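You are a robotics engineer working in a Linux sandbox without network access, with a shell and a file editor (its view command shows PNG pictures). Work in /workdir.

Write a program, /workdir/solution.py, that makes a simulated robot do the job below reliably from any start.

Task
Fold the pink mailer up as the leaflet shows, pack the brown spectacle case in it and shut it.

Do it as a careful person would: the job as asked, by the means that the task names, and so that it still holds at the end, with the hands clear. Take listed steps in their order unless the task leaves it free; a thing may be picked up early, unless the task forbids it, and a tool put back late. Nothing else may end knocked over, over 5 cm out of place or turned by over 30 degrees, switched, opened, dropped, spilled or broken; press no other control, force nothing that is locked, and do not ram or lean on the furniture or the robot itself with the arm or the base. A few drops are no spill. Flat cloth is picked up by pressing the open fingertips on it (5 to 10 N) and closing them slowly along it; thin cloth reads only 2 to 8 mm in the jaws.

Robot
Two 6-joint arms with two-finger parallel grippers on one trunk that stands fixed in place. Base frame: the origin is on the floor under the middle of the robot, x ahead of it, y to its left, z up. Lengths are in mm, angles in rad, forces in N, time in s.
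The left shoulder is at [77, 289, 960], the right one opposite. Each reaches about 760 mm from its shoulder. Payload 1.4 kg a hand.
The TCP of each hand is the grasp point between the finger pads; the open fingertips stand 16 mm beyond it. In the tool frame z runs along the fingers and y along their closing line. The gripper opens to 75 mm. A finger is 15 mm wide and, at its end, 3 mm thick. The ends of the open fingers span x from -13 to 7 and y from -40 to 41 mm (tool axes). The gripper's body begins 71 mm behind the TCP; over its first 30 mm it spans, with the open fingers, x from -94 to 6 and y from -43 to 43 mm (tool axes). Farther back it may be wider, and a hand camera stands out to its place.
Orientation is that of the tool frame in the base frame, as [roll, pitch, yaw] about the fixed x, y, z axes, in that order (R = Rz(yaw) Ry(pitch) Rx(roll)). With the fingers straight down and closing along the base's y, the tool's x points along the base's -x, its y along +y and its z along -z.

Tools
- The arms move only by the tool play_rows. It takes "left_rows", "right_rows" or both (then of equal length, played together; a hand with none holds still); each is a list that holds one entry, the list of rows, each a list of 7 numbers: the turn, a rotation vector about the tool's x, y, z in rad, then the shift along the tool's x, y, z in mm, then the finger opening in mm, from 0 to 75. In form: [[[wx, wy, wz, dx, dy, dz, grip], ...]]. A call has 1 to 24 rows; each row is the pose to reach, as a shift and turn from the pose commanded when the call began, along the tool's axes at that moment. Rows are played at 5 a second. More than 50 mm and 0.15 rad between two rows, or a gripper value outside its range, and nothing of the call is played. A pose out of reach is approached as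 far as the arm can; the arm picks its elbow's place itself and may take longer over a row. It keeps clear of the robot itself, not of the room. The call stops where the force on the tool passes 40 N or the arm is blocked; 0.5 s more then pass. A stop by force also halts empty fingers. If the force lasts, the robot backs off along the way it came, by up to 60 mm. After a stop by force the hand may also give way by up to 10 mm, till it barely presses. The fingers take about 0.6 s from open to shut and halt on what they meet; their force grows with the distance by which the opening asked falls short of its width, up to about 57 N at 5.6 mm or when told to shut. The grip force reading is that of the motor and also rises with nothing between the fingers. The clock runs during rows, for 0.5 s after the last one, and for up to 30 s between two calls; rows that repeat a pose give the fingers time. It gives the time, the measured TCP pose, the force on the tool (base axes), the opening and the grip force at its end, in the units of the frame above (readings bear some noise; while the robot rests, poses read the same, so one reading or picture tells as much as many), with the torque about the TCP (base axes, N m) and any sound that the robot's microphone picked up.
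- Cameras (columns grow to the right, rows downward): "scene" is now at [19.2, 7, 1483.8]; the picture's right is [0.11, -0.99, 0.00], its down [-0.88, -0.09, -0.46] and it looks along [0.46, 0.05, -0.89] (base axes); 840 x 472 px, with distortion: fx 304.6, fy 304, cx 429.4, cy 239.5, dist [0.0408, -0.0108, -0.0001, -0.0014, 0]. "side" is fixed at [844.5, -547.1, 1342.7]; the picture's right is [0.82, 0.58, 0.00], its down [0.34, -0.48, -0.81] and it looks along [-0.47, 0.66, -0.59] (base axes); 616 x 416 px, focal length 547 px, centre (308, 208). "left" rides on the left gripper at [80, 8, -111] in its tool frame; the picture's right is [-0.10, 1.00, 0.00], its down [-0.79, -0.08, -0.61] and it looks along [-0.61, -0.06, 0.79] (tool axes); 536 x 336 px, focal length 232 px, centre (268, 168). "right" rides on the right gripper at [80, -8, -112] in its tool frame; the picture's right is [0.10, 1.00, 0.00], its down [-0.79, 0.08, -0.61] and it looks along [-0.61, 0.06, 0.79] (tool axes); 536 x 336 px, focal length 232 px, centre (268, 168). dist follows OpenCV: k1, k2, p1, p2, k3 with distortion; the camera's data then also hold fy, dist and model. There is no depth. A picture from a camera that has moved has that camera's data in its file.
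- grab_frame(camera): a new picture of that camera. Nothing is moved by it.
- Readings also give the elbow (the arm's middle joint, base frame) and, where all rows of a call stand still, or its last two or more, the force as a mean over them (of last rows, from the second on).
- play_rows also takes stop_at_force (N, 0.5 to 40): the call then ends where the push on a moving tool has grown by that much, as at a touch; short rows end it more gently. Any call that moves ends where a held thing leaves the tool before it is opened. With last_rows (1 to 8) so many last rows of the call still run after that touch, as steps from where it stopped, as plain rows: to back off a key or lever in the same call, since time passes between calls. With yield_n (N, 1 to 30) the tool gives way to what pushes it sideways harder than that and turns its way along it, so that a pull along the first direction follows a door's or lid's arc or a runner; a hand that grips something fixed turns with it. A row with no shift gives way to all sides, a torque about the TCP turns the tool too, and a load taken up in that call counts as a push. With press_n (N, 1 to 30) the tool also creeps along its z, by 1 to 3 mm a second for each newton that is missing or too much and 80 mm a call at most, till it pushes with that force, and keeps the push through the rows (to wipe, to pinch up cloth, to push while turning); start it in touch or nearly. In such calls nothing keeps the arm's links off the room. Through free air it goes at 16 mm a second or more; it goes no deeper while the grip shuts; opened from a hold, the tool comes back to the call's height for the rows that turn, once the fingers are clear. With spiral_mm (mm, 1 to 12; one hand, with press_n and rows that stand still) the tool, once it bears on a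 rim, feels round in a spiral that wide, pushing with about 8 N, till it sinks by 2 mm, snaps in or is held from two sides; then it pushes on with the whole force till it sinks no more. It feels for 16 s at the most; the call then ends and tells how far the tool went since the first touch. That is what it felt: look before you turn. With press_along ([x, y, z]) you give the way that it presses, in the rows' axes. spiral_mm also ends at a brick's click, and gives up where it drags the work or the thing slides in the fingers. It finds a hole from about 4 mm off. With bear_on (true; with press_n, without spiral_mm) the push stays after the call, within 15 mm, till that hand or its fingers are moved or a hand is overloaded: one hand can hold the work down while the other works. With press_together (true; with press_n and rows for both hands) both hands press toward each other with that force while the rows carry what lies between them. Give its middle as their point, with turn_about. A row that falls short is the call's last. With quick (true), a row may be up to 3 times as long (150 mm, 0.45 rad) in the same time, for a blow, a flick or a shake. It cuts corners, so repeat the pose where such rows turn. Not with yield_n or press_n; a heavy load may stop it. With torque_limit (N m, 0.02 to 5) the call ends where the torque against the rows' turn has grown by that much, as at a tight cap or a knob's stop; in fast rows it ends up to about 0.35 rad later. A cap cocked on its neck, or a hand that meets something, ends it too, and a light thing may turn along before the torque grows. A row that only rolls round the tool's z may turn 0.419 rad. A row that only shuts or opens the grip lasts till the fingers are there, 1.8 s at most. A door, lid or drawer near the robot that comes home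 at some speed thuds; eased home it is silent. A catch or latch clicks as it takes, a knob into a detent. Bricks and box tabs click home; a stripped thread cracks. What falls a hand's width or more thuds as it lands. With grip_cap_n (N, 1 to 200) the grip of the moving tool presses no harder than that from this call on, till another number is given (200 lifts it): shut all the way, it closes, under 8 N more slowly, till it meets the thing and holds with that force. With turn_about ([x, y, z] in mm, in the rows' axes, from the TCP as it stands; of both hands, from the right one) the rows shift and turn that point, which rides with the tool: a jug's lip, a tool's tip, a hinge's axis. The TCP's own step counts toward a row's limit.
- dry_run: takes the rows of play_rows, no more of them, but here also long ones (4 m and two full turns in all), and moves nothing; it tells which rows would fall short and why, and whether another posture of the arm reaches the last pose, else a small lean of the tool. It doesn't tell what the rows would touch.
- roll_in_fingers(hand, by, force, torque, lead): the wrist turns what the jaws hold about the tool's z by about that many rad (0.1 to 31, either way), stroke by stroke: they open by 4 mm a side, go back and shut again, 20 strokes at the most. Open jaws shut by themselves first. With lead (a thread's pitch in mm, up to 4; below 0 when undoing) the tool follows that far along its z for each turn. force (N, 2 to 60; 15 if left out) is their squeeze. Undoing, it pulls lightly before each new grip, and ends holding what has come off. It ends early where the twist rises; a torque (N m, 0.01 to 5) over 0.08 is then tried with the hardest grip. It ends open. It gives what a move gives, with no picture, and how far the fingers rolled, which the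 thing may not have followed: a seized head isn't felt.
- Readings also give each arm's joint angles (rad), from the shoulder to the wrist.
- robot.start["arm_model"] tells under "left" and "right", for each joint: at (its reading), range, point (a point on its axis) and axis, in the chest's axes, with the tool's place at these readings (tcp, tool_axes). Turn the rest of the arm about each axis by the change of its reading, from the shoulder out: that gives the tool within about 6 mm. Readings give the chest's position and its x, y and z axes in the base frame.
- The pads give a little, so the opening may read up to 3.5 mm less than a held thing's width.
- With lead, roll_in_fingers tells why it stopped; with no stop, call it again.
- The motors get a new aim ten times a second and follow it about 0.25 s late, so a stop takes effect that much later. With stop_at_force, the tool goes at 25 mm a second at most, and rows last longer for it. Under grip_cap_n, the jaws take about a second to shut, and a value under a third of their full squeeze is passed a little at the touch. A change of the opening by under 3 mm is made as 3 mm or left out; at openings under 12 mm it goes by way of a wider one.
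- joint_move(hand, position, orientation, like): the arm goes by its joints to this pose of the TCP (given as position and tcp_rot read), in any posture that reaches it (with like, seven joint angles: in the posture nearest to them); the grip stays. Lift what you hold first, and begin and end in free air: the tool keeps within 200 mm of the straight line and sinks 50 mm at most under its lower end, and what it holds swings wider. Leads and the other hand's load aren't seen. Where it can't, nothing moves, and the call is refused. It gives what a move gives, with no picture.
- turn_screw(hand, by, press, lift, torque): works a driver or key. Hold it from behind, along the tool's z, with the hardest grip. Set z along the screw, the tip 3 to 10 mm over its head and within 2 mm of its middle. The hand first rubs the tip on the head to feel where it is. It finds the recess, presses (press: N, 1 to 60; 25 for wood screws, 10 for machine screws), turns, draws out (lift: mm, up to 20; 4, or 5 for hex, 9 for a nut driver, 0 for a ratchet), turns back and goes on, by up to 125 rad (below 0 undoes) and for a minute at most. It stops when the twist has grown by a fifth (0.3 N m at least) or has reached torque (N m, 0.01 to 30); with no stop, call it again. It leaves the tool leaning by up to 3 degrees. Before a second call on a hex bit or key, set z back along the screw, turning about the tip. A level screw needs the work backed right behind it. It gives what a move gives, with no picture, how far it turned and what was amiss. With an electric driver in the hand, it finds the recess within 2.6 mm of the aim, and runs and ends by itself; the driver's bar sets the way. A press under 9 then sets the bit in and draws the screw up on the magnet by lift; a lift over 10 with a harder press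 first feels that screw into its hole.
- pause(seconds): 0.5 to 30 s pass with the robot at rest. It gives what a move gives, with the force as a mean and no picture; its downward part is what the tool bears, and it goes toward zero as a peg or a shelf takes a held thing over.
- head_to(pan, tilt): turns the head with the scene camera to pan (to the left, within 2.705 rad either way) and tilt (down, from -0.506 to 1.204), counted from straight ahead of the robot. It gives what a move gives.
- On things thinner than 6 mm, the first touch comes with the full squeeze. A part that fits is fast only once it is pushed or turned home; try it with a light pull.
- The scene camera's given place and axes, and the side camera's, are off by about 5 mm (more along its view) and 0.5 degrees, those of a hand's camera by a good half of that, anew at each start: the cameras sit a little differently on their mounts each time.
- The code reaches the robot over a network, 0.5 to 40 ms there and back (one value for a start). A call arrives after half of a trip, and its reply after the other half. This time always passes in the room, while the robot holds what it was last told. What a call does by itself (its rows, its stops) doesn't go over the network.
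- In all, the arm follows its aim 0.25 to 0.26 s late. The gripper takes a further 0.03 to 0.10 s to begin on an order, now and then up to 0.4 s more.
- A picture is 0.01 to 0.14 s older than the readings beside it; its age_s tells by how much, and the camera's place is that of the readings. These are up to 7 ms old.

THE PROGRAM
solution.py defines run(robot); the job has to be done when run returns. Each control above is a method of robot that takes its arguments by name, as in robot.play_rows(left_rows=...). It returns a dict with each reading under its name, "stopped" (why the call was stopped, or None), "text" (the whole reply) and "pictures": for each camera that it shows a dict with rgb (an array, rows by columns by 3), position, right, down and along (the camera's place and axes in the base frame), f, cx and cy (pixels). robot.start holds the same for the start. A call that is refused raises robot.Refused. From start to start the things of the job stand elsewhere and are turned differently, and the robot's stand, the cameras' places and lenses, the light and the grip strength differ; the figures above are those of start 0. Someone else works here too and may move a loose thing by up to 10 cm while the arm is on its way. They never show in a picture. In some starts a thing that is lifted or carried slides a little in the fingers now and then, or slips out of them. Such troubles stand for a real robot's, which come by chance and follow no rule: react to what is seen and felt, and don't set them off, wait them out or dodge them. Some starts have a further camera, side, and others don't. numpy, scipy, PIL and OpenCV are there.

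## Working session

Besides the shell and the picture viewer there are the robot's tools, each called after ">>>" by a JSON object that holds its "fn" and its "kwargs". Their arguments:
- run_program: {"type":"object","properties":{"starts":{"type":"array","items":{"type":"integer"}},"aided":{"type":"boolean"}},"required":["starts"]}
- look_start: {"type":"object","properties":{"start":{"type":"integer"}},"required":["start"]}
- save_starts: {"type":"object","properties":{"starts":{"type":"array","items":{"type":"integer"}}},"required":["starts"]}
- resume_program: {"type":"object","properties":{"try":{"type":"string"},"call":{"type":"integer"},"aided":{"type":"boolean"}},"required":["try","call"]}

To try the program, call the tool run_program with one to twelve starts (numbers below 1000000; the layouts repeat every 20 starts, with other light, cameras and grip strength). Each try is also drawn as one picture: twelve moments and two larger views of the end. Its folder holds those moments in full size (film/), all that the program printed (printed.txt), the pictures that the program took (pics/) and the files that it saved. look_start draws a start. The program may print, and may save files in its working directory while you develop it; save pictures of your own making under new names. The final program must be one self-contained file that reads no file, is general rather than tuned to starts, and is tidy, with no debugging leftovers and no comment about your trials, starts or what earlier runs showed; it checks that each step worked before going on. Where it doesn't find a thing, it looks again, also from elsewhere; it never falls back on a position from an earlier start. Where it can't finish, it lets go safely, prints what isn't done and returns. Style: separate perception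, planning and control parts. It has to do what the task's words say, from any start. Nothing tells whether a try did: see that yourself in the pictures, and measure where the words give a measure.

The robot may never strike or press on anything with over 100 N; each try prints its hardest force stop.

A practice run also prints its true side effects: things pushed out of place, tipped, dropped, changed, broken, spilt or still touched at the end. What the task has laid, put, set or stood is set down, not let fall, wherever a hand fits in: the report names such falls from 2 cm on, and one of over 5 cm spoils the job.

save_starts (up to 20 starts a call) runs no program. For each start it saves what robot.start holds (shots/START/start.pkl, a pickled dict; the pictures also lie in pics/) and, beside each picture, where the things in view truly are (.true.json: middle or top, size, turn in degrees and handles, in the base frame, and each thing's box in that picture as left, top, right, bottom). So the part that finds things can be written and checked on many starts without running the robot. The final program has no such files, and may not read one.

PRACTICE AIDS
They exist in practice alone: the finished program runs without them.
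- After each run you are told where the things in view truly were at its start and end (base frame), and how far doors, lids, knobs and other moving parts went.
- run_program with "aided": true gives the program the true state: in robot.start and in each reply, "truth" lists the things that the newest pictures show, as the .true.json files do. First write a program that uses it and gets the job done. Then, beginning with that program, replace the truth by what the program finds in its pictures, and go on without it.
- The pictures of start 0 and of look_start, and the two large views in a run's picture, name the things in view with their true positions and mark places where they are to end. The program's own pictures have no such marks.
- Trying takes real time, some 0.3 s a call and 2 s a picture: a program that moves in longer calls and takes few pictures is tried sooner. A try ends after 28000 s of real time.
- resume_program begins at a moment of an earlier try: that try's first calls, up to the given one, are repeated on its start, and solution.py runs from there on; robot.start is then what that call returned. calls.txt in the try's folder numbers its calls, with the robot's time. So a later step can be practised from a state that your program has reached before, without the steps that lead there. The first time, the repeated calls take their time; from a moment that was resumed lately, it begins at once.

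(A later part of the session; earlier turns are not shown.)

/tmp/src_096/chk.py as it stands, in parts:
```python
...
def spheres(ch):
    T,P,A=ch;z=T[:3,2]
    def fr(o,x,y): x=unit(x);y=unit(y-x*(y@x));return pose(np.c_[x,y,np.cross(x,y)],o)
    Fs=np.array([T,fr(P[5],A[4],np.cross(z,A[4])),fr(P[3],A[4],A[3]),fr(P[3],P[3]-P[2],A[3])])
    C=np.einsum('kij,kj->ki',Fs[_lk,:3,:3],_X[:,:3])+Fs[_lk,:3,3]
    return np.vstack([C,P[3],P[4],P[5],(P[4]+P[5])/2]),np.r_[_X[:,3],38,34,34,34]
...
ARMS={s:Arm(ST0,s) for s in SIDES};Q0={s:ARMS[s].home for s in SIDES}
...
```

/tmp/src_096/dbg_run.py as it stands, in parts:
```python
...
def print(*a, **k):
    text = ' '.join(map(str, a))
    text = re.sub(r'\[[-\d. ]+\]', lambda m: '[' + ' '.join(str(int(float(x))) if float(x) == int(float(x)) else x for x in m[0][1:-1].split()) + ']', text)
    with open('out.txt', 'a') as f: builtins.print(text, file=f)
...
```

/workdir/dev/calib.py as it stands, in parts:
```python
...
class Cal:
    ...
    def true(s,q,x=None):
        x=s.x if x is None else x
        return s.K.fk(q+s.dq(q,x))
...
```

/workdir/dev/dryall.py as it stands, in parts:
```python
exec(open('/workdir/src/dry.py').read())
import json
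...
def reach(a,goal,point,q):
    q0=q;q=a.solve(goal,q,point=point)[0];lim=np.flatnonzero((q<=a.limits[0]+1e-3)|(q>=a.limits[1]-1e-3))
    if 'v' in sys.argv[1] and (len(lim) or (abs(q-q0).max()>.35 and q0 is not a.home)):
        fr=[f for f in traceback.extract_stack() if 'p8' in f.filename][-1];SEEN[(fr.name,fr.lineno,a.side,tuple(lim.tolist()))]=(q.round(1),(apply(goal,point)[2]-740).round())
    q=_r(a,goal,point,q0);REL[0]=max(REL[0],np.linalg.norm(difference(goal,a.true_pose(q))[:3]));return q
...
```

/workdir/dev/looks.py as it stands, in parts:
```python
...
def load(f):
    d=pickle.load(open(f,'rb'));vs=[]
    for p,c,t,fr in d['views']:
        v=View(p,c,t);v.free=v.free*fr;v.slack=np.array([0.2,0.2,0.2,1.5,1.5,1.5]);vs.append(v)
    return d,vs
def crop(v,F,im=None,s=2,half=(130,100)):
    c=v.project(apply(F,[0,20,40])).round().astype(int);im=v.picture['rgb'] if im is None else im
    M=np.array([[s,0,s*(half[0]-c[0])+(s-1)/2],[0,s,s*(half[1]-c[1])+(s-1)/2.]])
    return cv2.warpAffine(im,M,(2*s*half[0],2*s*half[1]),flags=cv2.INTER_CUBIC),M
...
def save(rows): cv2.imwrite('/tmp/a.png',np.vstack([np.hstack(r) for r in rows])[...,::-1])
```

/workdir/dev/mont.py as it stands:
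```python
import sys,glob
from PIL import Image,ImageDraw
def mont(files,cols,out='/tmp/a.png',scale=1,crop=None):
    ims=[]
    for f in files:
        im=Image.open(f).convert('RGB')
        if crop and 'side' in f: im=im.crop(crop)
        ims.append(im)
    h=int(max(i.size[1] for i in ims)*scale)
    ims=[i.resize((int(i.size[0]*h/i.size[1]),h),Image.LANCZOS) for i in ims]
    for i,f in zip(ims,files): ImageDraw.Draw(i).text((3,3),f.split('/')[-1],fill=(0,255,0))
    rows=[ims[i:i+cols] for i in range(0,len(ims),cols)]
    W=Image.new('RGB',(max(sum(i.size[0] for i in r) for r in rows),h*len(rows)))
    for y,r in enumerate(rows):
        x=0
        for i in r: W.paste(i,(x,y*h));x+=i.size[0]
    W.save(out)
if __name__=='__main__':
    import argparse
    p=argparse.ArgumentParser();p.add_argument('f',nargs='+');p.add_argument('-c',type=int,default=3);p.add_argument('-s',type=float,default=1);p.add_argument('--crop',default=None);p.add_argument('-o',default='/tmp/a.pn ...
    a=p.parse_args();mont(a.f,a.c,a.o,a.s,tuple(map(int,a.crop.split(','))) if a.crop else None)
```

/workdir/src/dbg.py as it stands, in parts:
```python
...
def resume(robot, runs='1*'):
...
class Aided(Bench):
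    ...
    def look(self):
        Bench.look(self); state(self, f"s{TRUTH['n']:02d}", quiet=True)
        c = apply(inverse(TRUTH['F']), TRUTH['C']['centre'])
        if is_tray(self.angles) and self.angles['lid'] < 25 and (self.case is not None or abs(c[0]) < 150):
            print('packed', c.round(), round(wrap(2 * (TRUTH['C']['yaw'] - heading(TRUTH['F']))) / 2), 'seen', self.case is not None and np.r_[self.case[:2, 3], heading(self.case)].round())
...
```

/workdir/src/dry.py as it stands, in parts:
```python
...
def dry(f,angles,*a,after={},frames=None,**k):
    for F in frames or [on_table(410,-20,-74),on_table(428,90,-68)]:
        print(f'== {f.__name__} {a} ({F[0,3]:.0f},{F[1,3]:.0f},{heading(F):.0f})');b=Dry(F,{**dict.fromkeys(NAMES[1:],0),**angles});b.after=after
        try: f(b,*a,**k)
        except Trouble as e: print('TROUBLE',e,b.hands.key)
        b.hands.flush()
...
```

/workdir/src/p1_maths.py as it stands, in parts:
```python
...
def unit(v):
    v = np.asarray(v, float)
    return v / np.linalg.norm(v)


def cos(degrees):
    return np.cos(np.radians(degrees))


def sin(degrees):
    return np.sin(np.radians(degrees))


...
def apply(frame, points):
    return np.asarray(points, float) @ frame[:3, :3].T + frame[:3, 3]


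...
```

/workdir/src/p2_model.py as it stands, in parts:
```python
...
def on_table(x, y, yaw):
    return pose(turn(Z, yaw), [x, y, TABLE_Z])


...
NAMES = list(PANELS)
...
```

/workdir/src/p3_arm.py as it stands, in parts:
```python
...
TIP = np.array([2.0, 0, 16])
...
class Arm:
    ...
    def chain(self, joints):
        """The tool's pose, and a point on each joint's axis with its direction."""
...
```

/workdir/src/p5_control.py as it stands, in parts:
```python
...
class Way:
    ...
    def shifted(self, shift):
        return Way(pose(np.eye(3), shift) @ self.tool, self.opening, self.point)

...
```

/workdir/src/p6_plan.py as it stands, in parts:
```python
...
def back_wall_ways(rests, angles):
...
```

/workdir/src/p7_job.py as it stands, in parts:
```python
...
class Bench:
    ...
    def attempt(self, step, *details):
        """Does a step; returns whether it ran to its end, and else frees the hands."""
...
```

```bash
cd /workdir; ls runs | tail -3; cut -c1-170 runs/122_start34/out.txt | head -40; grep -n "np.interp(k, \[8\|1.5, 3.5" src/p6_plan.py
```

```text
121_start42
121_start44
122_start34
resumed /workdir/runs/121_start34/s14.pkl
  .l [-126 5 27] err [4 5 4] F2-1 box [-1 -3 -1] LW=-1 LO=42 RI=103 lid=3 back=86 front=88
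  .l [-123 4 31] err [-2 5 -1] F3-1 box [-1 -3 -1] LO=46
  .l [-110 4 37] err [-1 4 -1] F4-0 box [-1 -3 -1] LBE=88 LO=72 LFE=88
  .l [-102 4 37] err [-4 3 -3] F3+0 box [-1 -2 -1] LBE=90 LO=90 LFE=90 lid=1 back=87
  .l [-102 4 37] err [-4 4 -3] F3+1 box [-1 -2 -1] 
  .l [-102 2 34] err [-2 2 -4] F2+0 box [-1 0 -1] LO=89
  .l [-101 3 37] err [-2 3 -1] F2+0 box [-1 0 -1] LI=15 LT=54 LO=90
  .l [-101 2 38] err [-1 2 -1] F2-0 box [-1 0 -1] LI=19 LT=62
  .l [-99 2 38] err [1 2 -1] F2-0 box [-1 0 -1] LI=23 LT=75
  .l [-99 2 35] err [1 2 0] F3-0 box [-1 0 -1] LI=28 LT=87
  .l [-100 2 30] err [1 2 1] F3-0 box [-1 1 -1] LI=32 LT=98
  .l [-100 2 28] err [1 2 4] F3+1 box [-1 1 -1] LI=43
  .l [-100 1 27] err [1 1 6] F2+2 box [-1 1 0] LI=57 lid=0 back=87
squeeze l tip [-128 3 26] err [5 3 4] rot 1 f [-1 -1 6] w19/14N box [-1 1 0] LI=61 LBE=89 LW=-1 LT=98 LO=89 LFE=89 lid=0
squeeze l tip [-128 3 26] err [5 3 4] rot 1 f [-1 -1 5] w18/29N box [-1 1 0] LI=68 LT=92
  ~~ box [0, 11, 4] call 451 close_side_wall | if crimp_side_wall(bench, side):
  ~~ box [0, -5, 1] call 452 close_side_wall | if crimp_side_wall(bench, side):
  !! t802 ['heard: click, click']
crimp8  l tip [-96 0 23] err [1 0 2] rot 1 f [0 1 8] w11/54N box [-1 4 2] LI=99 LT=82
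LOOK15 call 468 t817 at 436,-13,-69 moved [-1 6 4] vs [0 2 2] 0.86 front=88 back=89 LO=89 LT=90 LI=89 LFE=90 LBE=90 RO=90 RT=76 RI=102 RFE=90 RBE=90 cpu2 ERR 
415:                    np.interp(angle, [30, 75], [18, 30])).pushing(np.interp(angle, [35, 65], [1.5, 3.5]) * way, way)
490:    angles = [min(rests[wing] + min(5 * k, 22), np.interp(k, [8, 11], [118, 100])) for k in range(count)]
```

```bash
cd /workdir/src; cat > x_b.py <<'E'
def main(robot):
    b = resume(robot)
    b.attempt(double_wing,'right'); b.look()
E
./mk x_b.py; grep -n "leant\|forearm" ../runs/121_start36/*.txt | head; awk '$0 ~ /38[0-9]\.|37[5-9]\.|39[0-2]\./' ../runs/121_start36/calls.txt | cut -c1-150 | head -20; grep -n "LOOK\|>>" ../runs/121_start36/out.txt | cut -c1-150 | sed -n 6,20p
```

```text
../runs/121_start36/out.txt:97:  !! t387 ['the left forearm leant on something, up to 8 N']
190 375.8 s play_rows
191 376.8 s play_rows
192 379.7 s play_rows
193 382.9 s play_rows
194 386.8 s play_rows
195 388.6 s play_rows
196 389.7 s play_rows
197 390.8 s play_rows
198 392.1 s play_rows
62:>> lift side flap left 1
64:LOOK4 call 113 t199 at 423,-16,-70 moved [0 1 1] vs [0 1 2] 0.94 LI=14 cpu3 ERR 
65:>> lift side flap left 2
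67:LOOK5 call 129 t236 at 423,-17,-70 moved [0 0 0] vs [0 2 2] 0.95 LI=27 cpu3 ERR 
68:>> lift side flap right 1
70:LOOK6 call 146 t274 at 421,-13,-71 moved [-1 -4 0] vs [0 0 3] 0.96 LI=27 RI=21 cpu3 ERR 
71:>> lift front wall 1
80:LOOK7 call 167 t317 at 425,-9,-70 moved [1 -2 5] vs [0 2 2] 0.95 front=22 LI=24 RI=21 cpu3 ERR 
81:>> scoop back wall 1
95:LOOK8 call 188 t364 at 426,-10,-71 moved [-1 1 0] vs [0 0 1] 0.96 front=16 back=46 LI=24 RI=21 cpu3 ERR 
96:>> raise back wall 1
115:LOOK9 call 218 t419 at 432,-13,-74 moved [-4 4 5] vs [0 1 3] 0.94 front=16 back=80 LI=24 LBE=-20 RI=21 RBE=-6 cpu3 ERR LBE+14
116:>> raise front wall 1
134:LOOK10 call 248 t466 at 433,-14,-75 moved [0 1 0] vs [0 2 3] 0.90 front=89 back=80 LI=24 LFE=-37 LBE=-6 RI=21 RFE=-37 RBE=-6 cpu3 ERR 
135:>> fold ears left 1
```

>>> {"fn": "resume_program", "kwargs": {"try": "121_start38", "call": 543, "aided": true}}

```text
start 38: the program ran to its end; ended at 986 s after 28 calls; force stops 0; side effects: none; picture: runs/123_start38/film.png
truly, at the start (base frame, mm): pink mailer middle [421.0, -32.0, 741.0], turned -55.0 degrees; brown spectacle case middle [726.0, -75.0, 756.0], turned 23.0 degrees; pink mailer inside top [424.0, -30.0, 743.0], turned -55.0 degrees; pink mailer left wall top middle [333.0, 93.0, 741.0], turned to 0.0 degrees (shut 90.0, open 0.0); pink mailer left inner wall middle [317.0, 117.0, 741.0], turned to 0.0 degrees (shut 90.0, open 0.0); pink mailer left outer wall middle [350.0, 70.0, 741.0], turned to -0.0 degrees (shut 90.0, open 0.0); pink mailer left front ear middle [286.0, 20.0, 741.0], turned to -0.0 degrees (shut 90.0, open 0.0); pink mailer left back ear middle [419.0, 112.0, 741.0], turned to 0.0 degrees (shut 90.0, open 0.0); pink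 mailer front wall middle [354.0, -79.0, 741.0], turned to -0.0 degrees (shut 90.0, open 0.0); pink mailer back wall middle [488.0, 15.0, 741.0], turned to -0.0 degrees (shut 90.0, open 0.0); pink mailer left lid wing middle [495.0, 148.0, 741.0], turned to 0.0 degrees (shut 90.0, open 0.0); pink mailer right front ear middle [423.0, -176.0, 741.0], turned to -0.0 degrees (shut 90.0, open 0.0); pink mailer lid middle [554.0, 61.0, 741.0], turned to -0.0 degrees (shut 90.0, open 0.0); pink mailer right outer wall middle [492.0, -134.0, 741.0], turned to -0.0 degrees (shut 90.0, open 0.0); pink mailer right wall top middle [509.0, -157.0, 741.0], turned to 0.0 degrees (shut 90.0, open 0.0); pink mailer right inner wall middle [525.0, -180.0, 741.0], turned to 0.0 degrees (shut 90.0, open 0.0)
truly, at the end (base frame, mm): pink mailer middle [391.0, 12.0, 741.0], turned -86.0 degrees; brown spectacle case middle [402.0, 16.0, 759.0], turned 97.0 degrees; pink mailer inside top [395.0, 12.0, 743.0], turned -86.0 degrees; pink mailer left lid wing middle [423.0, 99.0, 849.0], turned to 96.7 degrees (shut 90.0, open 0.0); pink mailer right lid wing middle [435.0, -70.0, 849.0], turned to 95.8 degrees (shut 90.0, open 0.0); pink mailer tuck flap middle [448.0, 16.0, 924.0], turned to 0.0 degrees (shut 90.0, open 0.0); pink mailer left wall top middle [384.0, 107.0, 793.0], turned to 88.9 degrees (shut 90.0, open 0.0); pink mailer right wall top middle [397.0, -83.0, 793.0], turned to 77.8 degrees (shut 90.0, open 0.0); pink mailer lid middle [448.0, 16.0, 847.0], turned to -0.8 degrees (shut 90.0, open 0.0); pink mailer right front ear middle [365.0, -85.0, 766.0], turned to 89.5 degrees (shut 90.0, open 0.0); pink mailer left front ear middle [352.0, 105.0, 766.0], turned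 to 89.5 degrees (shut 90.0, open 0.0); pink mailer left outer wall middle [384.0, 110.0, 767.0], turned to 89.4 degrees (shut 90.0, open 0.0); pink mailer right outer wall middle [397.0, -86.0, 767.0], turned to 89.6 degrees (shut 90.0, open 0.0); pink mailer right inner wall middle [397.0, -79.0, 769.0], turned to 101.2 degrees (shut 90.0, open 0.0); pink mailer left inner wall middle [384.0, 103.0, 768.0], turned to 90.3 degrees (shut 90.0, open 0.0); pink mailer left back ear middle [416.0, 109.0, 766.0], turned to 89.5 degrees (shut 90.0, open 0.0)
truly, parts that move: pink mailer left wall top turns from 90 (shut) to 0 (open) degrees: 0 at the start, -0.3 to 99 on the way, 88.9 at the end; pink mailer left inner wall turns from 90 (shut) to 0 (open) degrees: 0 at the start, 0 to 100.8 on the way, 90.3 at the end; pink mailer left outer wall turns from 90 (shut) to 0 (open) degrees: -0 at the start, -3.7 to 90.6 on the way, 89.4 at the end; pink mailer left front ear turns from 90 (shut) to 0 (open) degrees: -0 at the start, -75.4 to 172 on the way, 89.5 at the end; pink mailer left back ear turns from 90 (shut) to 0 (open) degrees: 0 at the start, -19.7 to 156.2 on the way, 89.5 at the end; pink mailer front wall turns from 90 (shut) to 0 (open) degrees: -0 at the start, -0 to 160.1 on the way, 90 at the end; pink mailer back wall turns from 90 (shut) to 0 (open) degrees: -0 at the start, -0.1 to 143.7 on the way, 90.1 at the end; pink mailer left lid wing turns from 90 (shut) to 0 (open) degrees: 0 at the start, 0 to 172 on the way, 96.7 at the end
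```

```bash
cd /workdir; cut -c1-150 runs/123_start38/out.txt; cat src/dry.py | head -60; cat src/p3_arm.py | sed -n 1,75p
```

```text
resumed /workdir/runs/121_start38/s19.pkl
  .r [117 32 125] err [0 0 -2] F0+0 box [-1 1 -2] front=90
  .r [111 30 122] err [0 0 -1] F1+0 box [-2 0 -3] front=89 LW=102 RW=51
  .r [102 24 122] err [-1 -1 -1] F1-0 box [-2 0 -4] LW=108 RW=64
  .r [95 33 110] err [1 1 -2] F2+0 box [-2 0 -4] LW=113 RW=72
  .r [88 31 110] err [1 0 -2] F2+0 box [-2 0 -4] front=88 LW=118 RW=86
  ~~ box [-2, -1, -3] call 555 double_wing | bench.drive(3, **{side: push, other: [braced(held, [way])[0] for held,
  .r [88 38 116] err [0 0 -1] F2+0 box [-3 -2 -6] LW=121 RW=88
  .r [90 39 115] err [2 2 -2] F2+1 box [-4 -4 -8] front=90 LW=122 RW=81
  ~~ box [-2, -2, -4] call 557 double_wing | bench.drive(3, **{side: push, other: [braced(held, [way])[0] for held,
  .r [91 42 115] err [3 3 -2] F2+1 box [-5 -5 -9] LW=123 RW=84
  .r [85 38 115] err [-2 -3 -2] F2+1 box [-6 -6 -9] front=88 RW=101
  ~~ box [2, 0, 5] call 559 double_wing | bench.drive(3, **{side: push, other: [braced(held, [way])[0] for held,
  .r [74 27 115] err [-5 -6 -1] F2-0 box [-3 -4 -4] front=89 LW=115 RW=116
  .r [68 25 115] err [-2 -6 -2] F2-1 box [-1 -3 -3] LW=107 RW=124
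  ~~ box [3, 1, 3] call 561 double_wing | bench.drive(3, **{side: push, other: [braced(held, [way])[0] for held,
  .r [66 33 115] err [3 -2 -1] F2+0 box [0 -3 -2] LW=100 RW=136
  .r [59 39 115] err [2 -2 -2] F1+0 box [0 -2 -1] front=88 LW=100 RW=147
  .r [59 46 115] err [3 -3 -2] F1+1 box [0 -3 -2] front=89 RW=161
flat    r tip [55 46 114] err [2 -2 -2] rot 1 f [3 -1 0] w6/50N box [-1 -4 -3] LW=101 RW=172
  ~~ box [-3, 0, -3] call 566 double_wing | bench.move(side, leave)
free    r tip [137 26 156] err [0 1 0] rot 0 f [1 0 -1] w66/0N box [-3 -3 -5] LW=99 RW=96
LOOK20 call 571 t986 at 394,-3,-89 moved [-3 -3 -5] vs [0 1 0] 0.83 front=88 back=90 LO=89 LT=89 LI=90 LFE=90 LBE=90 LW=97 RO=90 RT=78 RI=101 RFE=90 R
packed [-3 11 19] 3 seen [-2 13 1]
exec(open('/workdir/src/chk.py').read())
import inspect
def checkq(F,q,ops,angles):
    out={};geo={};pts=place_points(panel_poses(angles),PL,PP)
    for s in q:
        arm=ARMS[s];ch=arm.chain(q[s]);op=ops[s];T=ch[0]
        out[s[0]+'lim']=np.degrees(min((q[s]-arm.limits[0]).min(),(arm.limits[1]-q[s]).min(),2.95-q[s][2],q[s][2]-.35))
        P=apply(T,np.vstack([p for p,_ in parts(s,op)]));C,R=spheres(ch);geo[s]=(P,C,R,op,T)
        beam=lambda p:np.linalg.norm(np.maximum(np.c_[p[:,0]-185,p[:,2]-845],0),axis=1)+np.minimum(np.maximum(p[:,0]-185,p[:,2]-845),0)
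        out[s[0]+'beam']=min(beam(P).min(),(beam(C)-R).min())
        leaf=lambda p:np.maximum((545+max(F[1,3]+20,0)*1.05+.5*(p[:,2]-740)-p@INWARD)*.9,p[:,2]-1060)
        out[s[0]+'leaf']=min(leaf(P).min(),(leaf(C)-R).min())
        loc=apply(inverse(T),P);out[s[0]+'tab']=min(P[loc[:,2]<-10,2].min(),(C[:,2]-R).min())-740
        d=np.minimum(sdist(s,op,inverse(F)@T,pts),(np.linalg.norm(apply(F,pts)[:,None]-C,axis=2)-R).min(1))-1.4
        for i,n in enumerate(NAMES):
            if abs(pts[PL==i,2]).max()>4: out[s[0]+':'+SHORT[n]]=d[PL==i].min()
    a,b=geo['left'],geo['right']
    out['arms']=min(sdist('left',a[3],a[4],b[0]).min(),sdist('right',b[3],b[4],a[0]).min(),(sdist('left',a[3],a[4],b[1])-b[2]).min(),(sdist('right',b[3],b[4],a[1])-a[2]).min(),(np.linalg.norm(a[1][:,None]-b[1],axis=2)-a[2][:,None]-b[2]).min())
    return out
class DryHands(Hands):
    def joints(s,side): return s.goal[side] if hasattr(s,'goal') else s.arms[side].home
    def width(s,side): return s.opening[side] or getattr(s,'fakew',50)
    def on_step(s,*a): pass
    def play(s,paths,**o):
        fr=[f for f in inspect.stack(0) if 'p8_' in f.filename or 'p9_' in f.filename];key=(fr[0].function,fr[0].lineno) if fr else ('?',0)
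        if key!=s.key: s.flush();s.key=key
        n=max(map(len,paths.values()))
        for k in range(n):
            for side,p in paths.items(): s.goal[side],s.load[side],s.opening[side]=p[max((k+1)*len(p)//n-1,0)]
            s.n+=1
            if k%2 and k<n-1: continue
            A={**s.b.angles,**(fr[0].frame.f_locals.get('rests',{}) if fr else {})}
            for kk,v in checkq(s.b.frame,s.goal,s.opening,A).items():
                if kk[0] in [x[0] for x in paths] or kk=='arms':
                    if kk not in s.worst or v<s.worst[kk][0]: s.worst[kk]=(v,s.n)
    def flush(s):
        t=' '.join(f'{k}={v:.0f}@{n}' for k,(v,n) in s.worst.items() if v<(8 if ':' in k else 12 if 'tab' in k or 'lim' in k else 20))
        if t: print(f'  {s.key[0]}:{s.key[1]} n{s.n}',t)
        s.worst={};s.n=0
class Dry(Bench):
    def __init__(b,F,angles):
        b.hands=h=DryHands(type('R',(),dict(start=ST0)));h.b=b;h.key=None;h.worst={};h.n=0;b.arms=h.arms;b.frame=F;b.angles=dict(angles);b.watching=set(SIDES);b.entries={}
        t=apply(F,[0,20,20])
        for s in SIDES: h.goal[s]=b.lookout(s)
    def look(b,*a,**k):
        b.angles.update(getattr(b,'after',{}));b.withdraw();b.hands.flush()
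def rep(*a,**k): pass
def dry(f,angles,*a,after={},frames=None,**k):
    for F in frames or [on_table(410,-20,-74),on_table(428,90,-68)]:
        print(f'== {f.__name__} {a} ({F[0,3]:.0f},{F[1,3]:.0f},{heading(F):.0f})');b=Dry(F,{**dict.fromkeys(NAMES[1:],0),**angles});b.after=after
        try: f(b,*a,**k)
        except Trouble as e: print('TROUBLE',e,b.hands.key)
        b.hands.flush()
def zs(b): pass

# ------------------------------------------------------------------ the arms' model

SIDES = {"left": 1, "right": -1}
OPEN = 75.0
TIP = np.array([2.0, 0, 16])
TIP_EDGE = np.array([8.0, 0, 16])
APEXES = np.array([[4.3, -40.2, 16], [4.3, 40.2, 16]])
STIFFNESS = np.array([80, 80, 80, 10, 10, 10.0])
BACKLASH = np.radians([0.14, 0.05, 0.03, 0.04, 0.07, 0.05])


class Trouble(Exception):
    """A step of the job can't be done."""


class Arm:
    """Kinematics of one arm, with the errors that its own camera has shown."""
    JOINTS = [0, 1, 3, 4, 5, 6]
    ERROR_SPREAD = np.array([0.8, 0.8, 0.8, 2, 2, 4, 0.3, 0.3, 0.3, 2, 2, 4])

    def __init__(self, start, side):
        model = start["arm_model"][side]
        chest = pose(np.array(start["chest axes"]).T, start["chest position"])
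        self.side = side
        self.home = np.array(model["at"])[self.JOINTS]
        self.ranges = np.array(model["range"])[self.JOINTS].T
        self.limits = self.ranges + [[0.05, 0.05, 0.2, 0.05, 0.05, 0.05], [-0.05] * 6]
        self.points = apply(chest, np.array(model["point"])[self.JOINTS])
        self.axes = [unit(chest[:3, :3] @ model["axis"][j]) for j in self.JOINTS]
        tool = Rotation.from_matrix(np.array(model["tool_axes"]).T).as_matrix()
        self.tool = chest @ pose(tool, model["tcp"])
        self.errors = np.zeros(len(self.ERROR_SPREAD))
        self.mount = inverse(read_pose(start, side)) @ camera_pose(start["pictures"][side])

    def chain(self, joints):
        """The tool's pose, and a point on each joint's axis with its direction."""
        frame, points, axes = np.eye(4), [], []
        for point, axis, angle in zip(self.points, self.axes, joints - self.home):
            points.append(apply(frame, point))
            axes.append(frame[:3, :3] @ axis)
            step = rotation(axis * angle)
            frame = frame @ pose(step, point - step @ point)
        return frame @ self.tool, np.array(points), np.array(axes)

    def jacobian(self, joints, point=0 * X):
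        frame, points, axes = self.chain(joints)
        return frame, np.vstack([np.cross(axes, apply(frame, point) - points).T, axes.T])

    def true_pose(self, joints):
        return self.chain(joints + np.radians(self.errors[:6]))[0]

    def true_mount(self):
        return self.mount @ nudge(self.errors[6:])

    def true_camera(self, joints):
        return self.true_pose(joints) @ self.true_mount()

    def solve(self, goal, joints, true=True, point=0 * X, lever=200.0):
        """The joint readings nearest to the given ones for a pose, and by how much they miss.

        The miss is that of a point of the hand, with its turn counted at the end of a lever.
        """
        weights, limits = np.repeat([1, lever], 3), self.limits if true else self.ranges
        for _ in range(40):
            frame, jacobian = self.jacobian(joints + true * np.radians(self.errors[:6]), point)
            miss = weights * np.r_[apply(goal, point) - apply(frame, point),
                                   rotation_vector(goal[:3, :3] @ frame[:3, :3].T)]
            jacobian, stopped = jacobian * weights[:, None], np.zeros(6, bool)
            for _ in range(3):
                step = np.linalg.solve(jacobian.T @ jacobian + np.diag(25 + 1e9 * stopped), jacobian.T @ miss)
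                stopped |= np.where(step < 0, joints <= limits[0], joints >= limits[1])
            if np.abs(step).max() < 5e-5:
                break
            joints = np.clip(joints + step * min(1, 0.4 / np.abs(step).max()), *limits)
```

```bash
cd /workdir/src; export OMP_NUM_THREADS=1 OPENBLAS_NUM_THREADS=1; grep -n "def spheres" -A8 chk.py; cat > /tmp/t1.py <<'E'
exec(open('/workdir/src/dry.py').read())
F=on_table(426,-10,-71)
A={**dict.fromkeys(NAMES[1:],0),'back':46,'front':16,'left inner':24}
dry(raise_back_wall,A,frames=[F])
arm=ARMS['left'];rest=46
ways = back_wall_ways(A, [*np.linspace(rest - 8, 110, 8)])
behind = ways[0].shifted(np.array([0, sin(rest), -cos(rest)]) * np.interp(rest, [45, 80], [26, 10]) + Z * 4)
q=arm.home
np.set_printoptions(suppress=True,linewidth=200)
for w in [behind.shifted([-120, -40, 80]), behind.shifted([-100, -5, 20]), behind.shifted([-50, 7, -1]), behind.shifted([0, 10, -3]),*ways[:3]]:
    q=arm.reach(F@w.tool,w.point,q); T,P,_=arm.chain(q); print(q.round(2),P[2:].round(),apply(T,TIP).round(),sep=' ',end='\n'.replace('\n\n',''))
E
python3 /tmp/t1.py | tr '\n' ' ' | sed 's/\] \[/\]\n\[/g' | head -30; grep -h "leant" ../runs/1[012]*/out.txt | sort | uniq -c; grep -l leant ../runs/*/out.txt; ls ../runs/121_start36/ | head -20; ls ../shots | head -50 | tr '\n' ' '
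```

```text
19:def spheres(ch):
20-    T,P,A=ch;z=T[:3,2]
21-    def fr(o,x,y): x=unit(x);y=unit(y-x*(y@x));return pose(np.c_[x,y,np.cross(x,y)],o)
22-    Fs=np.array([T,fr(P[5],A[4],np.cross(z,A[4])),fr(P[3],A[4],A[3]),fr(P[3],P[3]-P[2],A[3])])
23-    C=np.einsum('kij,kj->ki',Fs[_lk,:3,:3],_X[:,:3])+Fs[_lk,:3,3]
24-    return np.vstack([C,P[3],P[4],P[5],(P[4]+P[5])/2]),np.r_[_X[:,3],38,34,34,34]
25-def sdist(side,op,T,pts,skip=None):
26-    L=apply(inverse(T),pts)
27-    return np.min([(L@E[:,:3].T+E[:,3]).max(1) for k,(_,E) in enumerate(parts(side,op)) if k!=skip],0)
== raise_back_wall () (426,-10,-71)   raise_back_wall:158 n51 llim=10@13 rlim=9@14 r:front=-0@51   raise_back_wall:161 n29 lleaf=-35@19 ltab=9@29 l:LW=-12@29   raise_back_wall:162 n35 lleaf=-13@1 l:lid=-6@6 l:tuck=2@21 l:LBE=7@30 l:LW=-18@22 r:front=-0@1   raise_back_wall:165 n11 l:lid=-1@7 l:tuck=2@9 l:LBE=7@3 l:LW=-18@5 r:front=-0@1   raise_back_wall:166 n14 lleaf=15@9 l:lid=-1@1 l:LW=-12@3   raise_back_wall:167 n14 rlim=10@14 r:front=-0@1 [-0.18  0.62  2.03 -0.    0.45  0.6 ]
[[ 232.  332. 1174.]  [ 396.  362.  985.]  [ 464.  374.  938.]  [ 443.  338.  906.]]
[455. 194. 852.]
[-0.15  0.89  1.85 -0.15  0.47  0.66]
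[[ 283.  333. 1126.]  [ 431.  355.  923.]  [ 503.  366.  880.]  [ 482.  331.  846.]]
[494. 187. 792.]
[-0.04  1.01  1.76 -0.33  0.53  0.85]
[[ 303.  310. 1101.]  [ 449.  315.  895.]  [ 527.  318.  864.]  [ 510.  287.  825.]]
[522. 144. 771.]
[ 0.06  1.06  1.67 -0.41  0.61  0.98]
[[ 310.  284. 1088.]  [ 462.  274.  887.]  [ 543.  269.  866.]  [ 529.  241.  823.]]
[541.  97. 769.]
[ 0.09  0.96  1.84 -0.5   0.62  1.01]
[[ 295.  279. 1112.]  [ 434.  266.  903.]  [ 516.  259.  883.]  [ 502.  232.  840.]]
[514.  88. 786.]
[ 0.1   0.91  1.86 -0.44  0.62  0.99]
[[ 287.  278. 1122.]  [ 431.  264.  916.]  [ 512.  256.  894.]  [ 497.  229.  851.]]
[506.  85. 795.]
[ 0.11  0.87  1.82 -0.26  0.61  0.91]
[[ 281.  276. 1130.]  [ 440.  259.  934.]  [ 517.  251.  904.]  [ 497.  224.  863.]]
[496.  82. 803.]       1   !! t360 ['the left forearm leant on something, up to 6 N']
      1   !! t387 ['the left forearm leant on something, up to 8 N']
      1   !! t886 ['the right forearm leant on something, up to 7 N']
      1   !! t887 ['the right forearm leant on something, up to 14 N']
      1   !! t890 ['the right forearm leant on something, up to 10 N']
      1   !! t893 ['the right forearm leant on something, up to 5 N']
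      1   !! t894 ['the right forearm leant on something, up to 5 N']
      1   !! t914 ['the right forearm leant on something, up to 7 N']
      1   !! t915 ['the right forearm leant on something, up to 11 N']
      1   !! t918 ['the right forearm leant on something, up to 8 N']
      1   !! t927 ['the right forearm leant on something, up to 6 N']
      2   !! t928 ['the right forearm leant on something, up to 7 N']
      1   !! t929 ['the right forearm leant on something, up to 5 N']
      1   !! t931 ['the right forearm leant on something, up to 7 N']
      1   !! t932 ['the right forearm leant on something, up to 4 N']
      1   !! t940 ['the left forearm leant on something, up to 8 N']
      1   !! t944 ['the right forearm leant on something, up to 5 N']
../runs/023_start0/out.txt
../runs/045_start0/out.txt
../runs/059_start0/out.txt
../runs/069_start0/out.txt
../runs/087_start1/out.txt
../runs/102_start22/out.txt
../runs/102_start25/out.txt
../runs/102_start26/out.txt
../runs/102_start27/out.txt
../runs/102_start28/out.txt
../runs/106_start35/out.txt
../runs/109_start26/out.txt
../runs/121_start36/out.txt
calls.txt
film
film.png
look01.pkl
look02.pkl
look03.pkl
look04.pkl
look05.pkl
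look06.pkl
look07.pkl
look08.pkl
look09.pkl
look10.pkl
look11.pkl
look12.pkl
look13.pkl
look14.pkl
look15.pkl
look16.pkl
look17.pkl
0 1 10 11 12 13 14 15 16 17 18 19 2 22 23 26 27 3 4 40 41 42 43 44 45 46 47 48 49 5 50 51 52 53 54 55 56 57 58 59 6 7 8 9 
```

```bash
cd /workdir; grep -H leant runs/10*/out.txt | grep "left forearm"; python3 - <<'E'
import json,glob
for s in range(20):
    f=glob.glob(f'/workdir/shots/{s}/pics/*scene.true.json')
    d=json.load(open(f[0]))
    if s==0: print(type(d), (d if isinstance(d,list) else d.get('things'))[0]); print([t['name'] for t in (d if isinstance(d,list) else d['things']) if 'mailer' not in t['name']])
E
python3 dev/mont.py shots/{0,1,2,3,4,5,6,7,8,9,10,11,12,13,14,15,16,17,18,19}/pics/*scene.png -c 4 -s 0.5; ls /tmp/*.png | head
```

```text
runs/106_start35/out.txt:  !! t940 ['the left forearm leant on something, up to 8 N']
runs/109_start26/out.txt:  !! t360 ['the left forearm leant on something, up to 6 N']
<class 'dict'> {'name': 'pink mailer', 'centre': [401.0, 27.0, 741.0], 'size': [196.0, 113.0, 3.0], 'yaw': -80.0, 'tilt': 0, 'foot_top_z': [740.0, 743.0], 'box': [400, 220, 475, 262]}
['brown spectacle case']
/tmp/a.png
/tmp/b.png
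/tmp/sc0.png
/tmp/sc1.png
/tmp/sd.png
```

```bash
cd /workdir; cat dev/mont.py | head -20; ls -la /tmp/*.png /tmp/*.jpg 2>/dev/null| tail; grep -B4 -A3 "left forearm" runs/106_start35/out.txt runs/109_start26/out.txt | cut -c1-200
```

```text
import sys,glob
from PIL import Image,ImageDraw
def mont(files,cols,out='/tmp/a.png',scale=1,crop=None):
    ims=[]
    for f in files:
        im=Image.open(f).convert('RGB')
        if crop and 'side' in f: im=im.crop(crop)
        ims.append(im)
    h=int(max(i.size[1] for i in ims)*scale)
    ims=[i.resize((int(i.size[0]*h/i.size[1]),h),Image.LANCZOS) for i in ims]
    for i,f in zip(ims,files): ImageDraw.Draw(i).text((3,3),f.split('/')[-1],fill=(0,255,0))
    rows=[ims[i:i+cols] for i in range(0,len(ims),cols)]
    W=Image.new('RGB',(max(sum(i.size[0] for i in r) for r in rows),h*len(rows)))
    for y,r in enumerate(rows):
        x=0
        for i in r: W.paste(i,(x,y*h));x+=i.size[0]
    W.save(out)
if __name__=='__main__':
    import argparse
    p=argparse.ArgumentParser();p.add_argument('f',nargs='+');p.add_argument('-c',type=int,default=3);p.add_argument('-s',type=float,default=1);p.add_argument('--crop',default=None);p.add_argument('-o',default='/tmp/a.png')
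-rw-r--r-- 1 agent agent 3247041 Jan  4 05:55 /tmp/a.png
-rw-r--r-- 1 agent agent 1946394 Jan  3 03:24 /tmp/b.png
-rw-r--r-- 1 agent agent 5694812 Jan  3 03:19 /tmp/sc0.png
-rw-r--r-- 1 agent agent 5631447 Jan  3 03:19 /tmp/sc1.png
-rw-r--r-- 1 agent agent 3448986 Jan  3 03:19 /tmp/sd.png
runs/106_start35/out.txt-  !! t920 ['stopped in row 2 (left hand): the held thing left the tool; the commanded pose is now the measured one']
runs/106_start35/out.txt-squeeze l tip [-100 9 60] err [33 9 38] rot 8 f [0 -5 20] w26/13N box [-2 6 4] LI=-56 LT=98
runs/106_start35/out.txt-squeeze l tip [-101 9 62] err [32 9 40] rot 8 f [-3 -6 21] w22/26N box [-2 6 4] LI=-61
runs/106_start35/out.txt-  ~~ box [1, 28, 19] call 536 close_side_wall | crimp_side_wall(bench, side)
runs/106_start35/out.txt:  !! t940 ['the left forearm leant on something, up to 8 N']
runs/106_start35/out.txt-  ~~ box [-2, -36, -23] call 538 close_side_wall | crimp_side_wall(bench, side)
runs/106_start35/out.txt-  ~~ box [0, 8, -1] call 539 close_side_wall | crimp_side_wall(bench, side)
runs/106_start35/out.txt-crimp36 l tip [-133 3 25] err [-29 3 7] rot 10 f [-8 -1 16] w2/51N box [-1 6 1] LI=48 LT=77 LO=12 LFE=120 LBE=81 front=92
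--
runs/109_start26/out.txt-resumed /workdir/runs/106_start26/s06.pkl
runs/109_start26/out.txt:  !! t360 ['the left forearm leant on something, up to 6 N']
runs/109_start26/out.txt-  l [-71 116 37] err [-4 3 -7] F1+2 box [-1 1 2] LW=7 back=58
runs/109_start26/out.txt-  ~~ box [-2, 3, 3] call 176 raise_back_wall | bench.drive(left=ways, right=braced(hold[-1], ways))
runs/109_start26/out.txt-  l [-72 100 49] err [-2 -3 -4] F0+2 box [-2 2 3] back=68 lid=2
```

View /tmp/a.png

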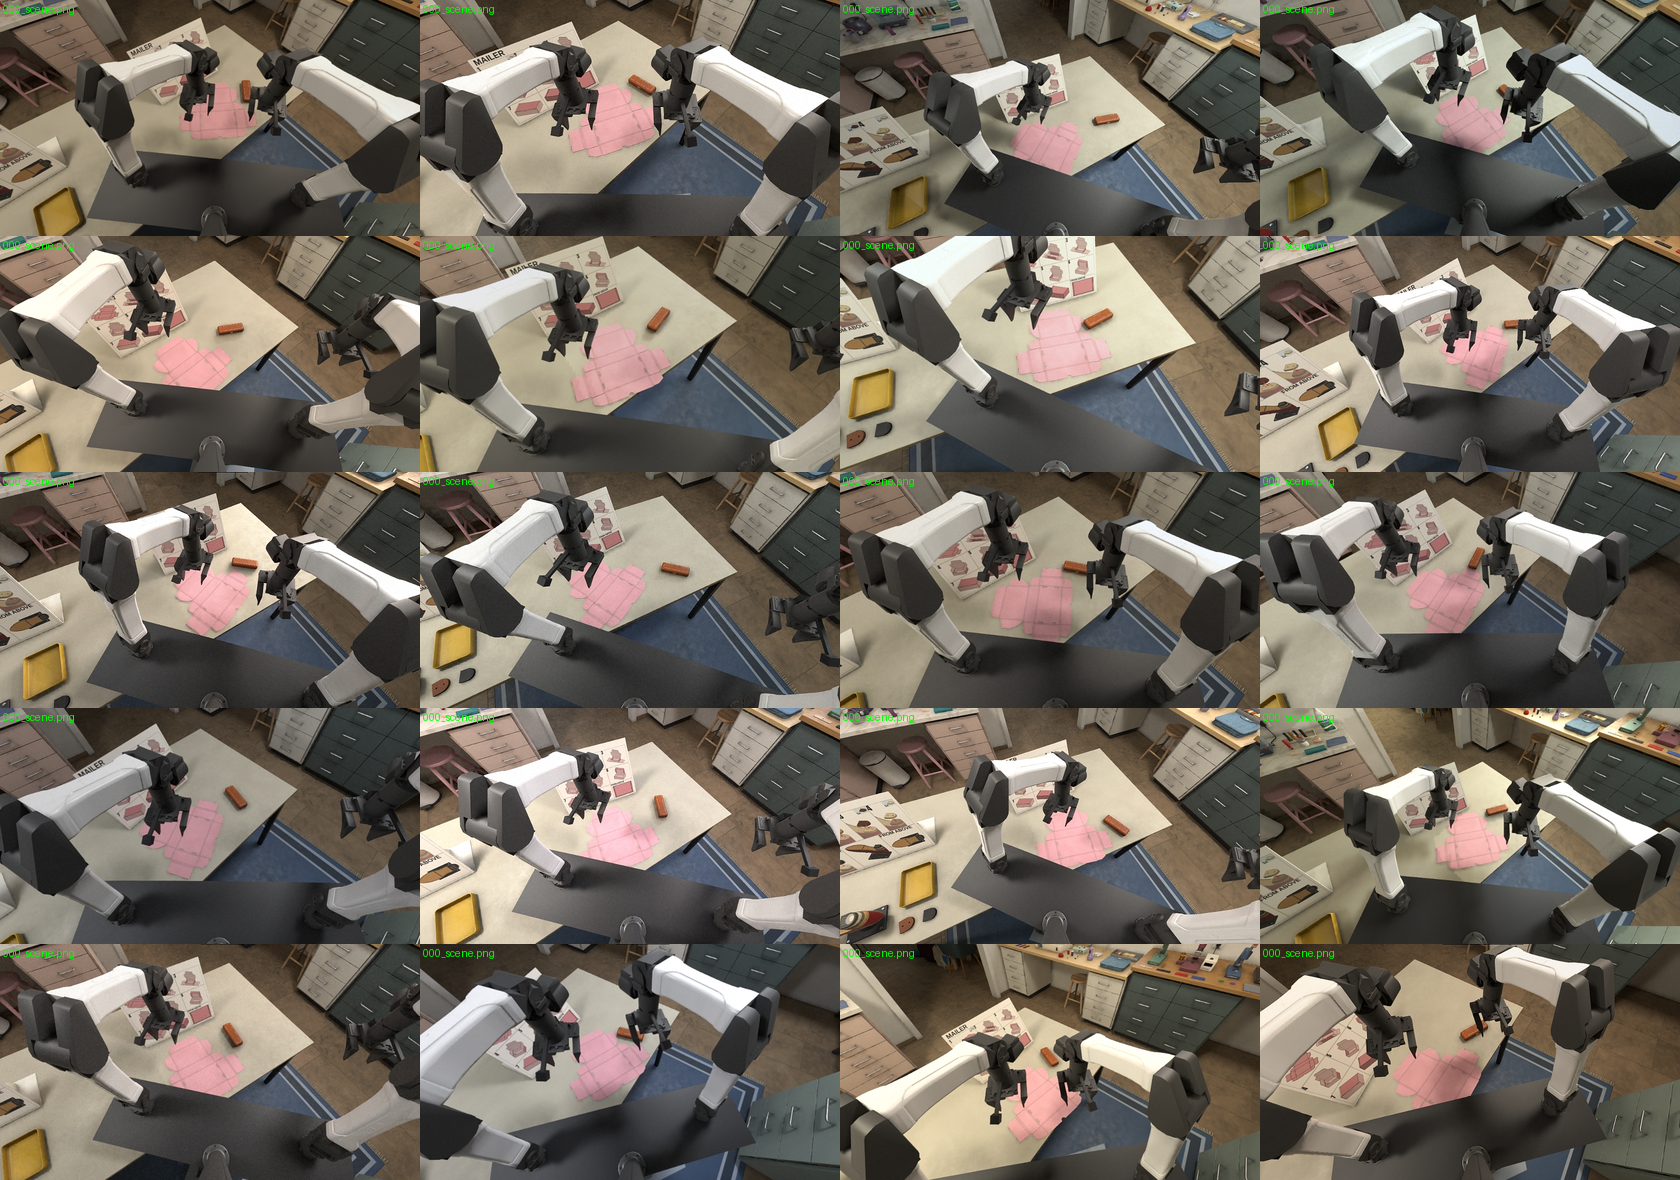

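```bash
cd /workdir; ls runs/121_start36/pics | head -50 | tr '\n' ' '; ls runs/106_start26/pics | head -30 | tr '\n' ' '; ls runs/121_start36/film; ls -d runs/10[0-9]_* runs/11[0-9]_* runs/12* | tr '\n' ' '
```

```text
000_left.json 000_left.png 000_right.json 000_right.png 000_scene.json 000_scene.png 000_side.json 000_side.png 002_scene.json 002_scene.png 004_left.json 004_left.png 007_left.json 007_left.png 009_left.json 009_left.png 012_left.json 012_left.png 014_left.json 014_left.png 016_left.json 016_left.png 019_left.json 019_left.png 021_left.json 021_left.png 025_right.json 025_right.png 028_right.json 028_right.png 030_right.json 030_right.png 033_right.json 033_right.png 035_right.json 035_right.png 038_right.json 038_right.png 040_right.json 040_right.png 043_right.json 043_right.png 047_scene.json 047_scene.png 049_scene.json 049_scene.png 051_right.json 051_right.png 063_scene.json 063_scene.png 000_left.json 000_left.png 000_right.json 000_right.png 000_scene.json 000_scene.png 000_side.json 000_side.png 002_scene.json 002_scene.png 005_left.json 005_left.png 007_left.json 007_left.png 010_left.json 010_left.png 012_left.json 012_left.png 016_left.json 016_left.png 019_left.json 019_left.png 021_left.json 021_left.png 024_left.json 024_left.png 028_right.json 028_right.png 030_right.json 030_right.png 00_0s.png
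01_92s.png
02_159s.png
03_317s.png
04_466s.png
05_626s.png
06_787s.png
07_951s.png
08_1050s.png
09_1144s.png
10_1235s.png
11_1340s.png
runs/102_start20 runs/102_start22 runs/102_start23 runs/102_start25 runs/102_start26 runs/102_start27 runs/102_start28 runs/102_start35 runs/103_start27 runs/104_start27 runs/105_start26 runs/106_start20 runs/106_start21 runs/106_start23 runs/106_start24 runs/106_start26 runs/106_start28 runs/106_start29 runs/106_start30 runs/106_start31 runs/106_start35 runs/107_start26 runs/108_start26 runs/109_start26 runs/110_start20 runs/111_start20 runs/112_start20 runs/113_start30 runs/114_start30 runs/115_start30 runs/116_start0 runs/117_start32 runs/118_start32 runs/118_start33 runs/118_start34 runs/119_start32 runs/120_start20 runs/121_start33 runs/121_start34 runs/121_start36 runs/121_start37 runs/121_start38 runs/121_start39 runs/121_start42 runs/121_start44 runs/122_start34 runs/123_start38 
```

```bash
cd /workdir; python3 - <<'E'
from PIL import Image, ImageDraw
ims=[Image.open(f'/workdir/runs/{r}/pics/002_scene.png').convert('RGB').crop((150,0,550,330)).resize((800,660),Image.LANCZOS) for r in ('121_start36','106_start26')]
W=Image.new('RGB',(1600,660))
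for k,i in enumerate(ims): W.paste(i,(800*k,0))
W.save('/tmp/a.png')
E
cat runs/121_start36/pics/002_scene.json | head -c 600
```

```text
{"position": [13.1, 21.6, 1481.3], "right": [0.3438, -0.939, 0.0], "down": [-0.8475, -0.3103, -0.4307], "along": [0.4044, 0.1481, -0.9025], "f": 345.3, "cx": 429.4, "cy": 239.5, "fy": 344.7, "dist": [0.0408, -0.0108, -0.0001, -0.0014, 0], "model": "radial", "age_s": 0.038}
```

View /tmp/a.png

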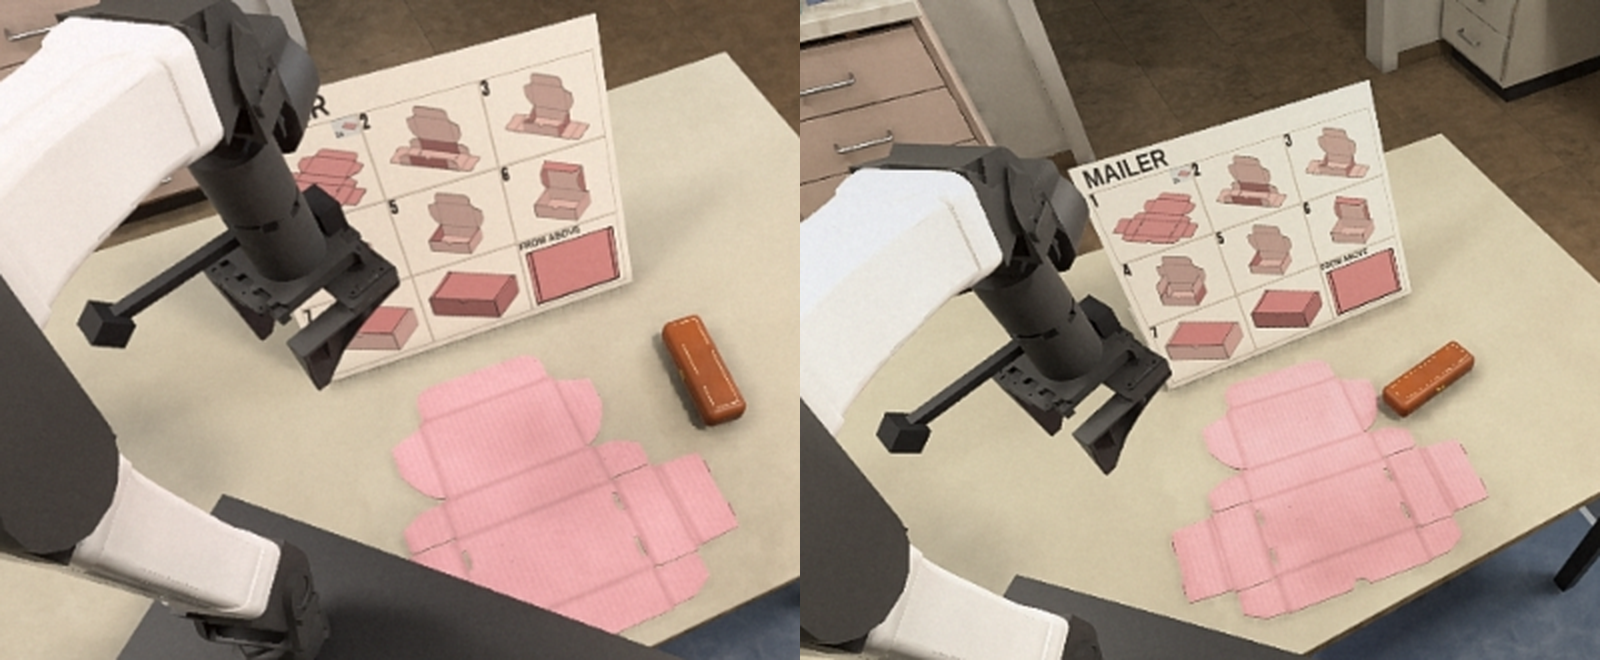

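```bash
cd /workdir/src; export OMP_NUM_THREADS=1 OPENBLAS_NUM_THREADS=1; grep "LOOK6" ../runs/106_start26/out.txt | cut -c1-150; cat > /tmp/t1.py <<'E'
exec(open('/workdir/src/dry.py').read())
import json
np.set_printoptions(suppress=True,linewidth=200,precision=0)
def ray(c,u,v):
    K=np.array([[c['f'],0,c['cx']],[0,c['fy'],c['cy']],[0,0,1]]);x,y=cv2.undistortPoints(np.array([[[u,v]]],float),K,np.array(c['dist']))[0,0]
    return np.array(c['position']),x*np.array(c['right'])+y*np.array(c['down'])+np.array(c['along'])
def ont(c,u,v):
    o,d=ray(c,u,v);return o+d*(740-o[2])/d[2]
for run,px,F,rest in (('121_start36',[(316,190),(466,141),(448,7)],on_table(426,-10,-71),46),('106_start26',[(334,196),(455.5,147),(434,40.5)],on_table(426,140,-71),46)):
    c=json.load(open(f'/workdir/runs/{run}/pics/002_scene.json'))
    a,b=ont(c,*px[0]),ont(c,*px[1]);e=unit(b-a);o,d=ray(c,*px[2]);t=o+d*((b-o)@e)/(d@e);n=unit(np.cross(e,t-b))
    print(run,a,b,t,(n*100),np.linalg.norm(b-a),np.linalg.norm(t-b))
    A={**dict.fromkeys(NAMES[1:],0),'back':rest,'front':16,'left inner':24}
    arm=ARMS['left']
    ways = back_wall_ways(A, [*np.linspace(rest - 8, 110, 8)])
    behind = ways[0].shifted(np.array([0, sin(rest), -cos(rest)]) * np.interp(rest, [45, 80], [26, 10]) + Z * 4)
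    q=arm.home
    for w in [behind.shifted([-120, -40, 80]), behind.shifted([-100, -5, 20]), behind.shifted([-50, 7, -1]), behind.shifted([0, 10, -3]),*ways[:3]]:
        q=arm.reach(F@w.tool,w.point,q); ch=arm.chain(q);C,R=spheres(ch);dd=(C-a)@n-R;k=dd.argmin();tb=C[:,2]-R-740
        print(round(dd[k]),C[k],round(R[k]),'along',round((C[k]-a)@e),'table',round(tb.min()),C[tb.argmin()])
E
python3 /tmp/t1.py
```

```text
LOOK6 call 168 t341 at 443,101,-66 moved [0 1 1] vs [0 0 0] 0.91 front=18 back=45 LI=21 RI=20 cpu3 ERR tuck-7
121_start36 [377. 461. 740.] [661. 152. 740.] [ 775.  257. 1004.] [-64. -58.  50.] 420.00648990653775 306.27064450478446
61 [464. 374. 938.] 34 along 123 table 132 [443. 338. 906.]
13 [503. 366. 880.] 34 along 155 table 72 [482. 331. 846.]
17 [527. 318. 864.] 34 along 207 table 51 [510. 287. 825.]
36 [543. 269. 866.] 34 along 254 table 49 [529. 241. 823.]
68 [516. 259. 883.] 34 along 242 table 66 [502. 232. 840.]
78 [512. 256. 894.] 34 along 242 table 77 [497. 229. 851.]
82 [517. 251. 904.] 34 along 250 table 89 [497. 224. 863.]
106_start26 [514. 459. 740.] [820. 153. 740.] [ 929.  261. 1007.] [-61. -61.  50.] 432.7746959993198 308.12041816795465
34 [462. 537. 908.] 34 along -92 table 132 [443. 488. 906.]
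-14 [504. 528. 853.] 34 along -56 table 72 [482. 481. 846.]
-8 [534. 481. 843.] 34 along -2 table 51 [510. 437. 825.]
15 [552. 430. 850.] 34 along 47 table 49 [529. 391. 823.]
46 [525. 421. 867.] 34 along 35 table 66 [502. 382. 840.]
55 [522. 418. 877.] 34 along 34 table 77 [497. 379. 851.]
59 [525. 413. 884.] 34 along 40 table 89 [497. 374. 863.]
```

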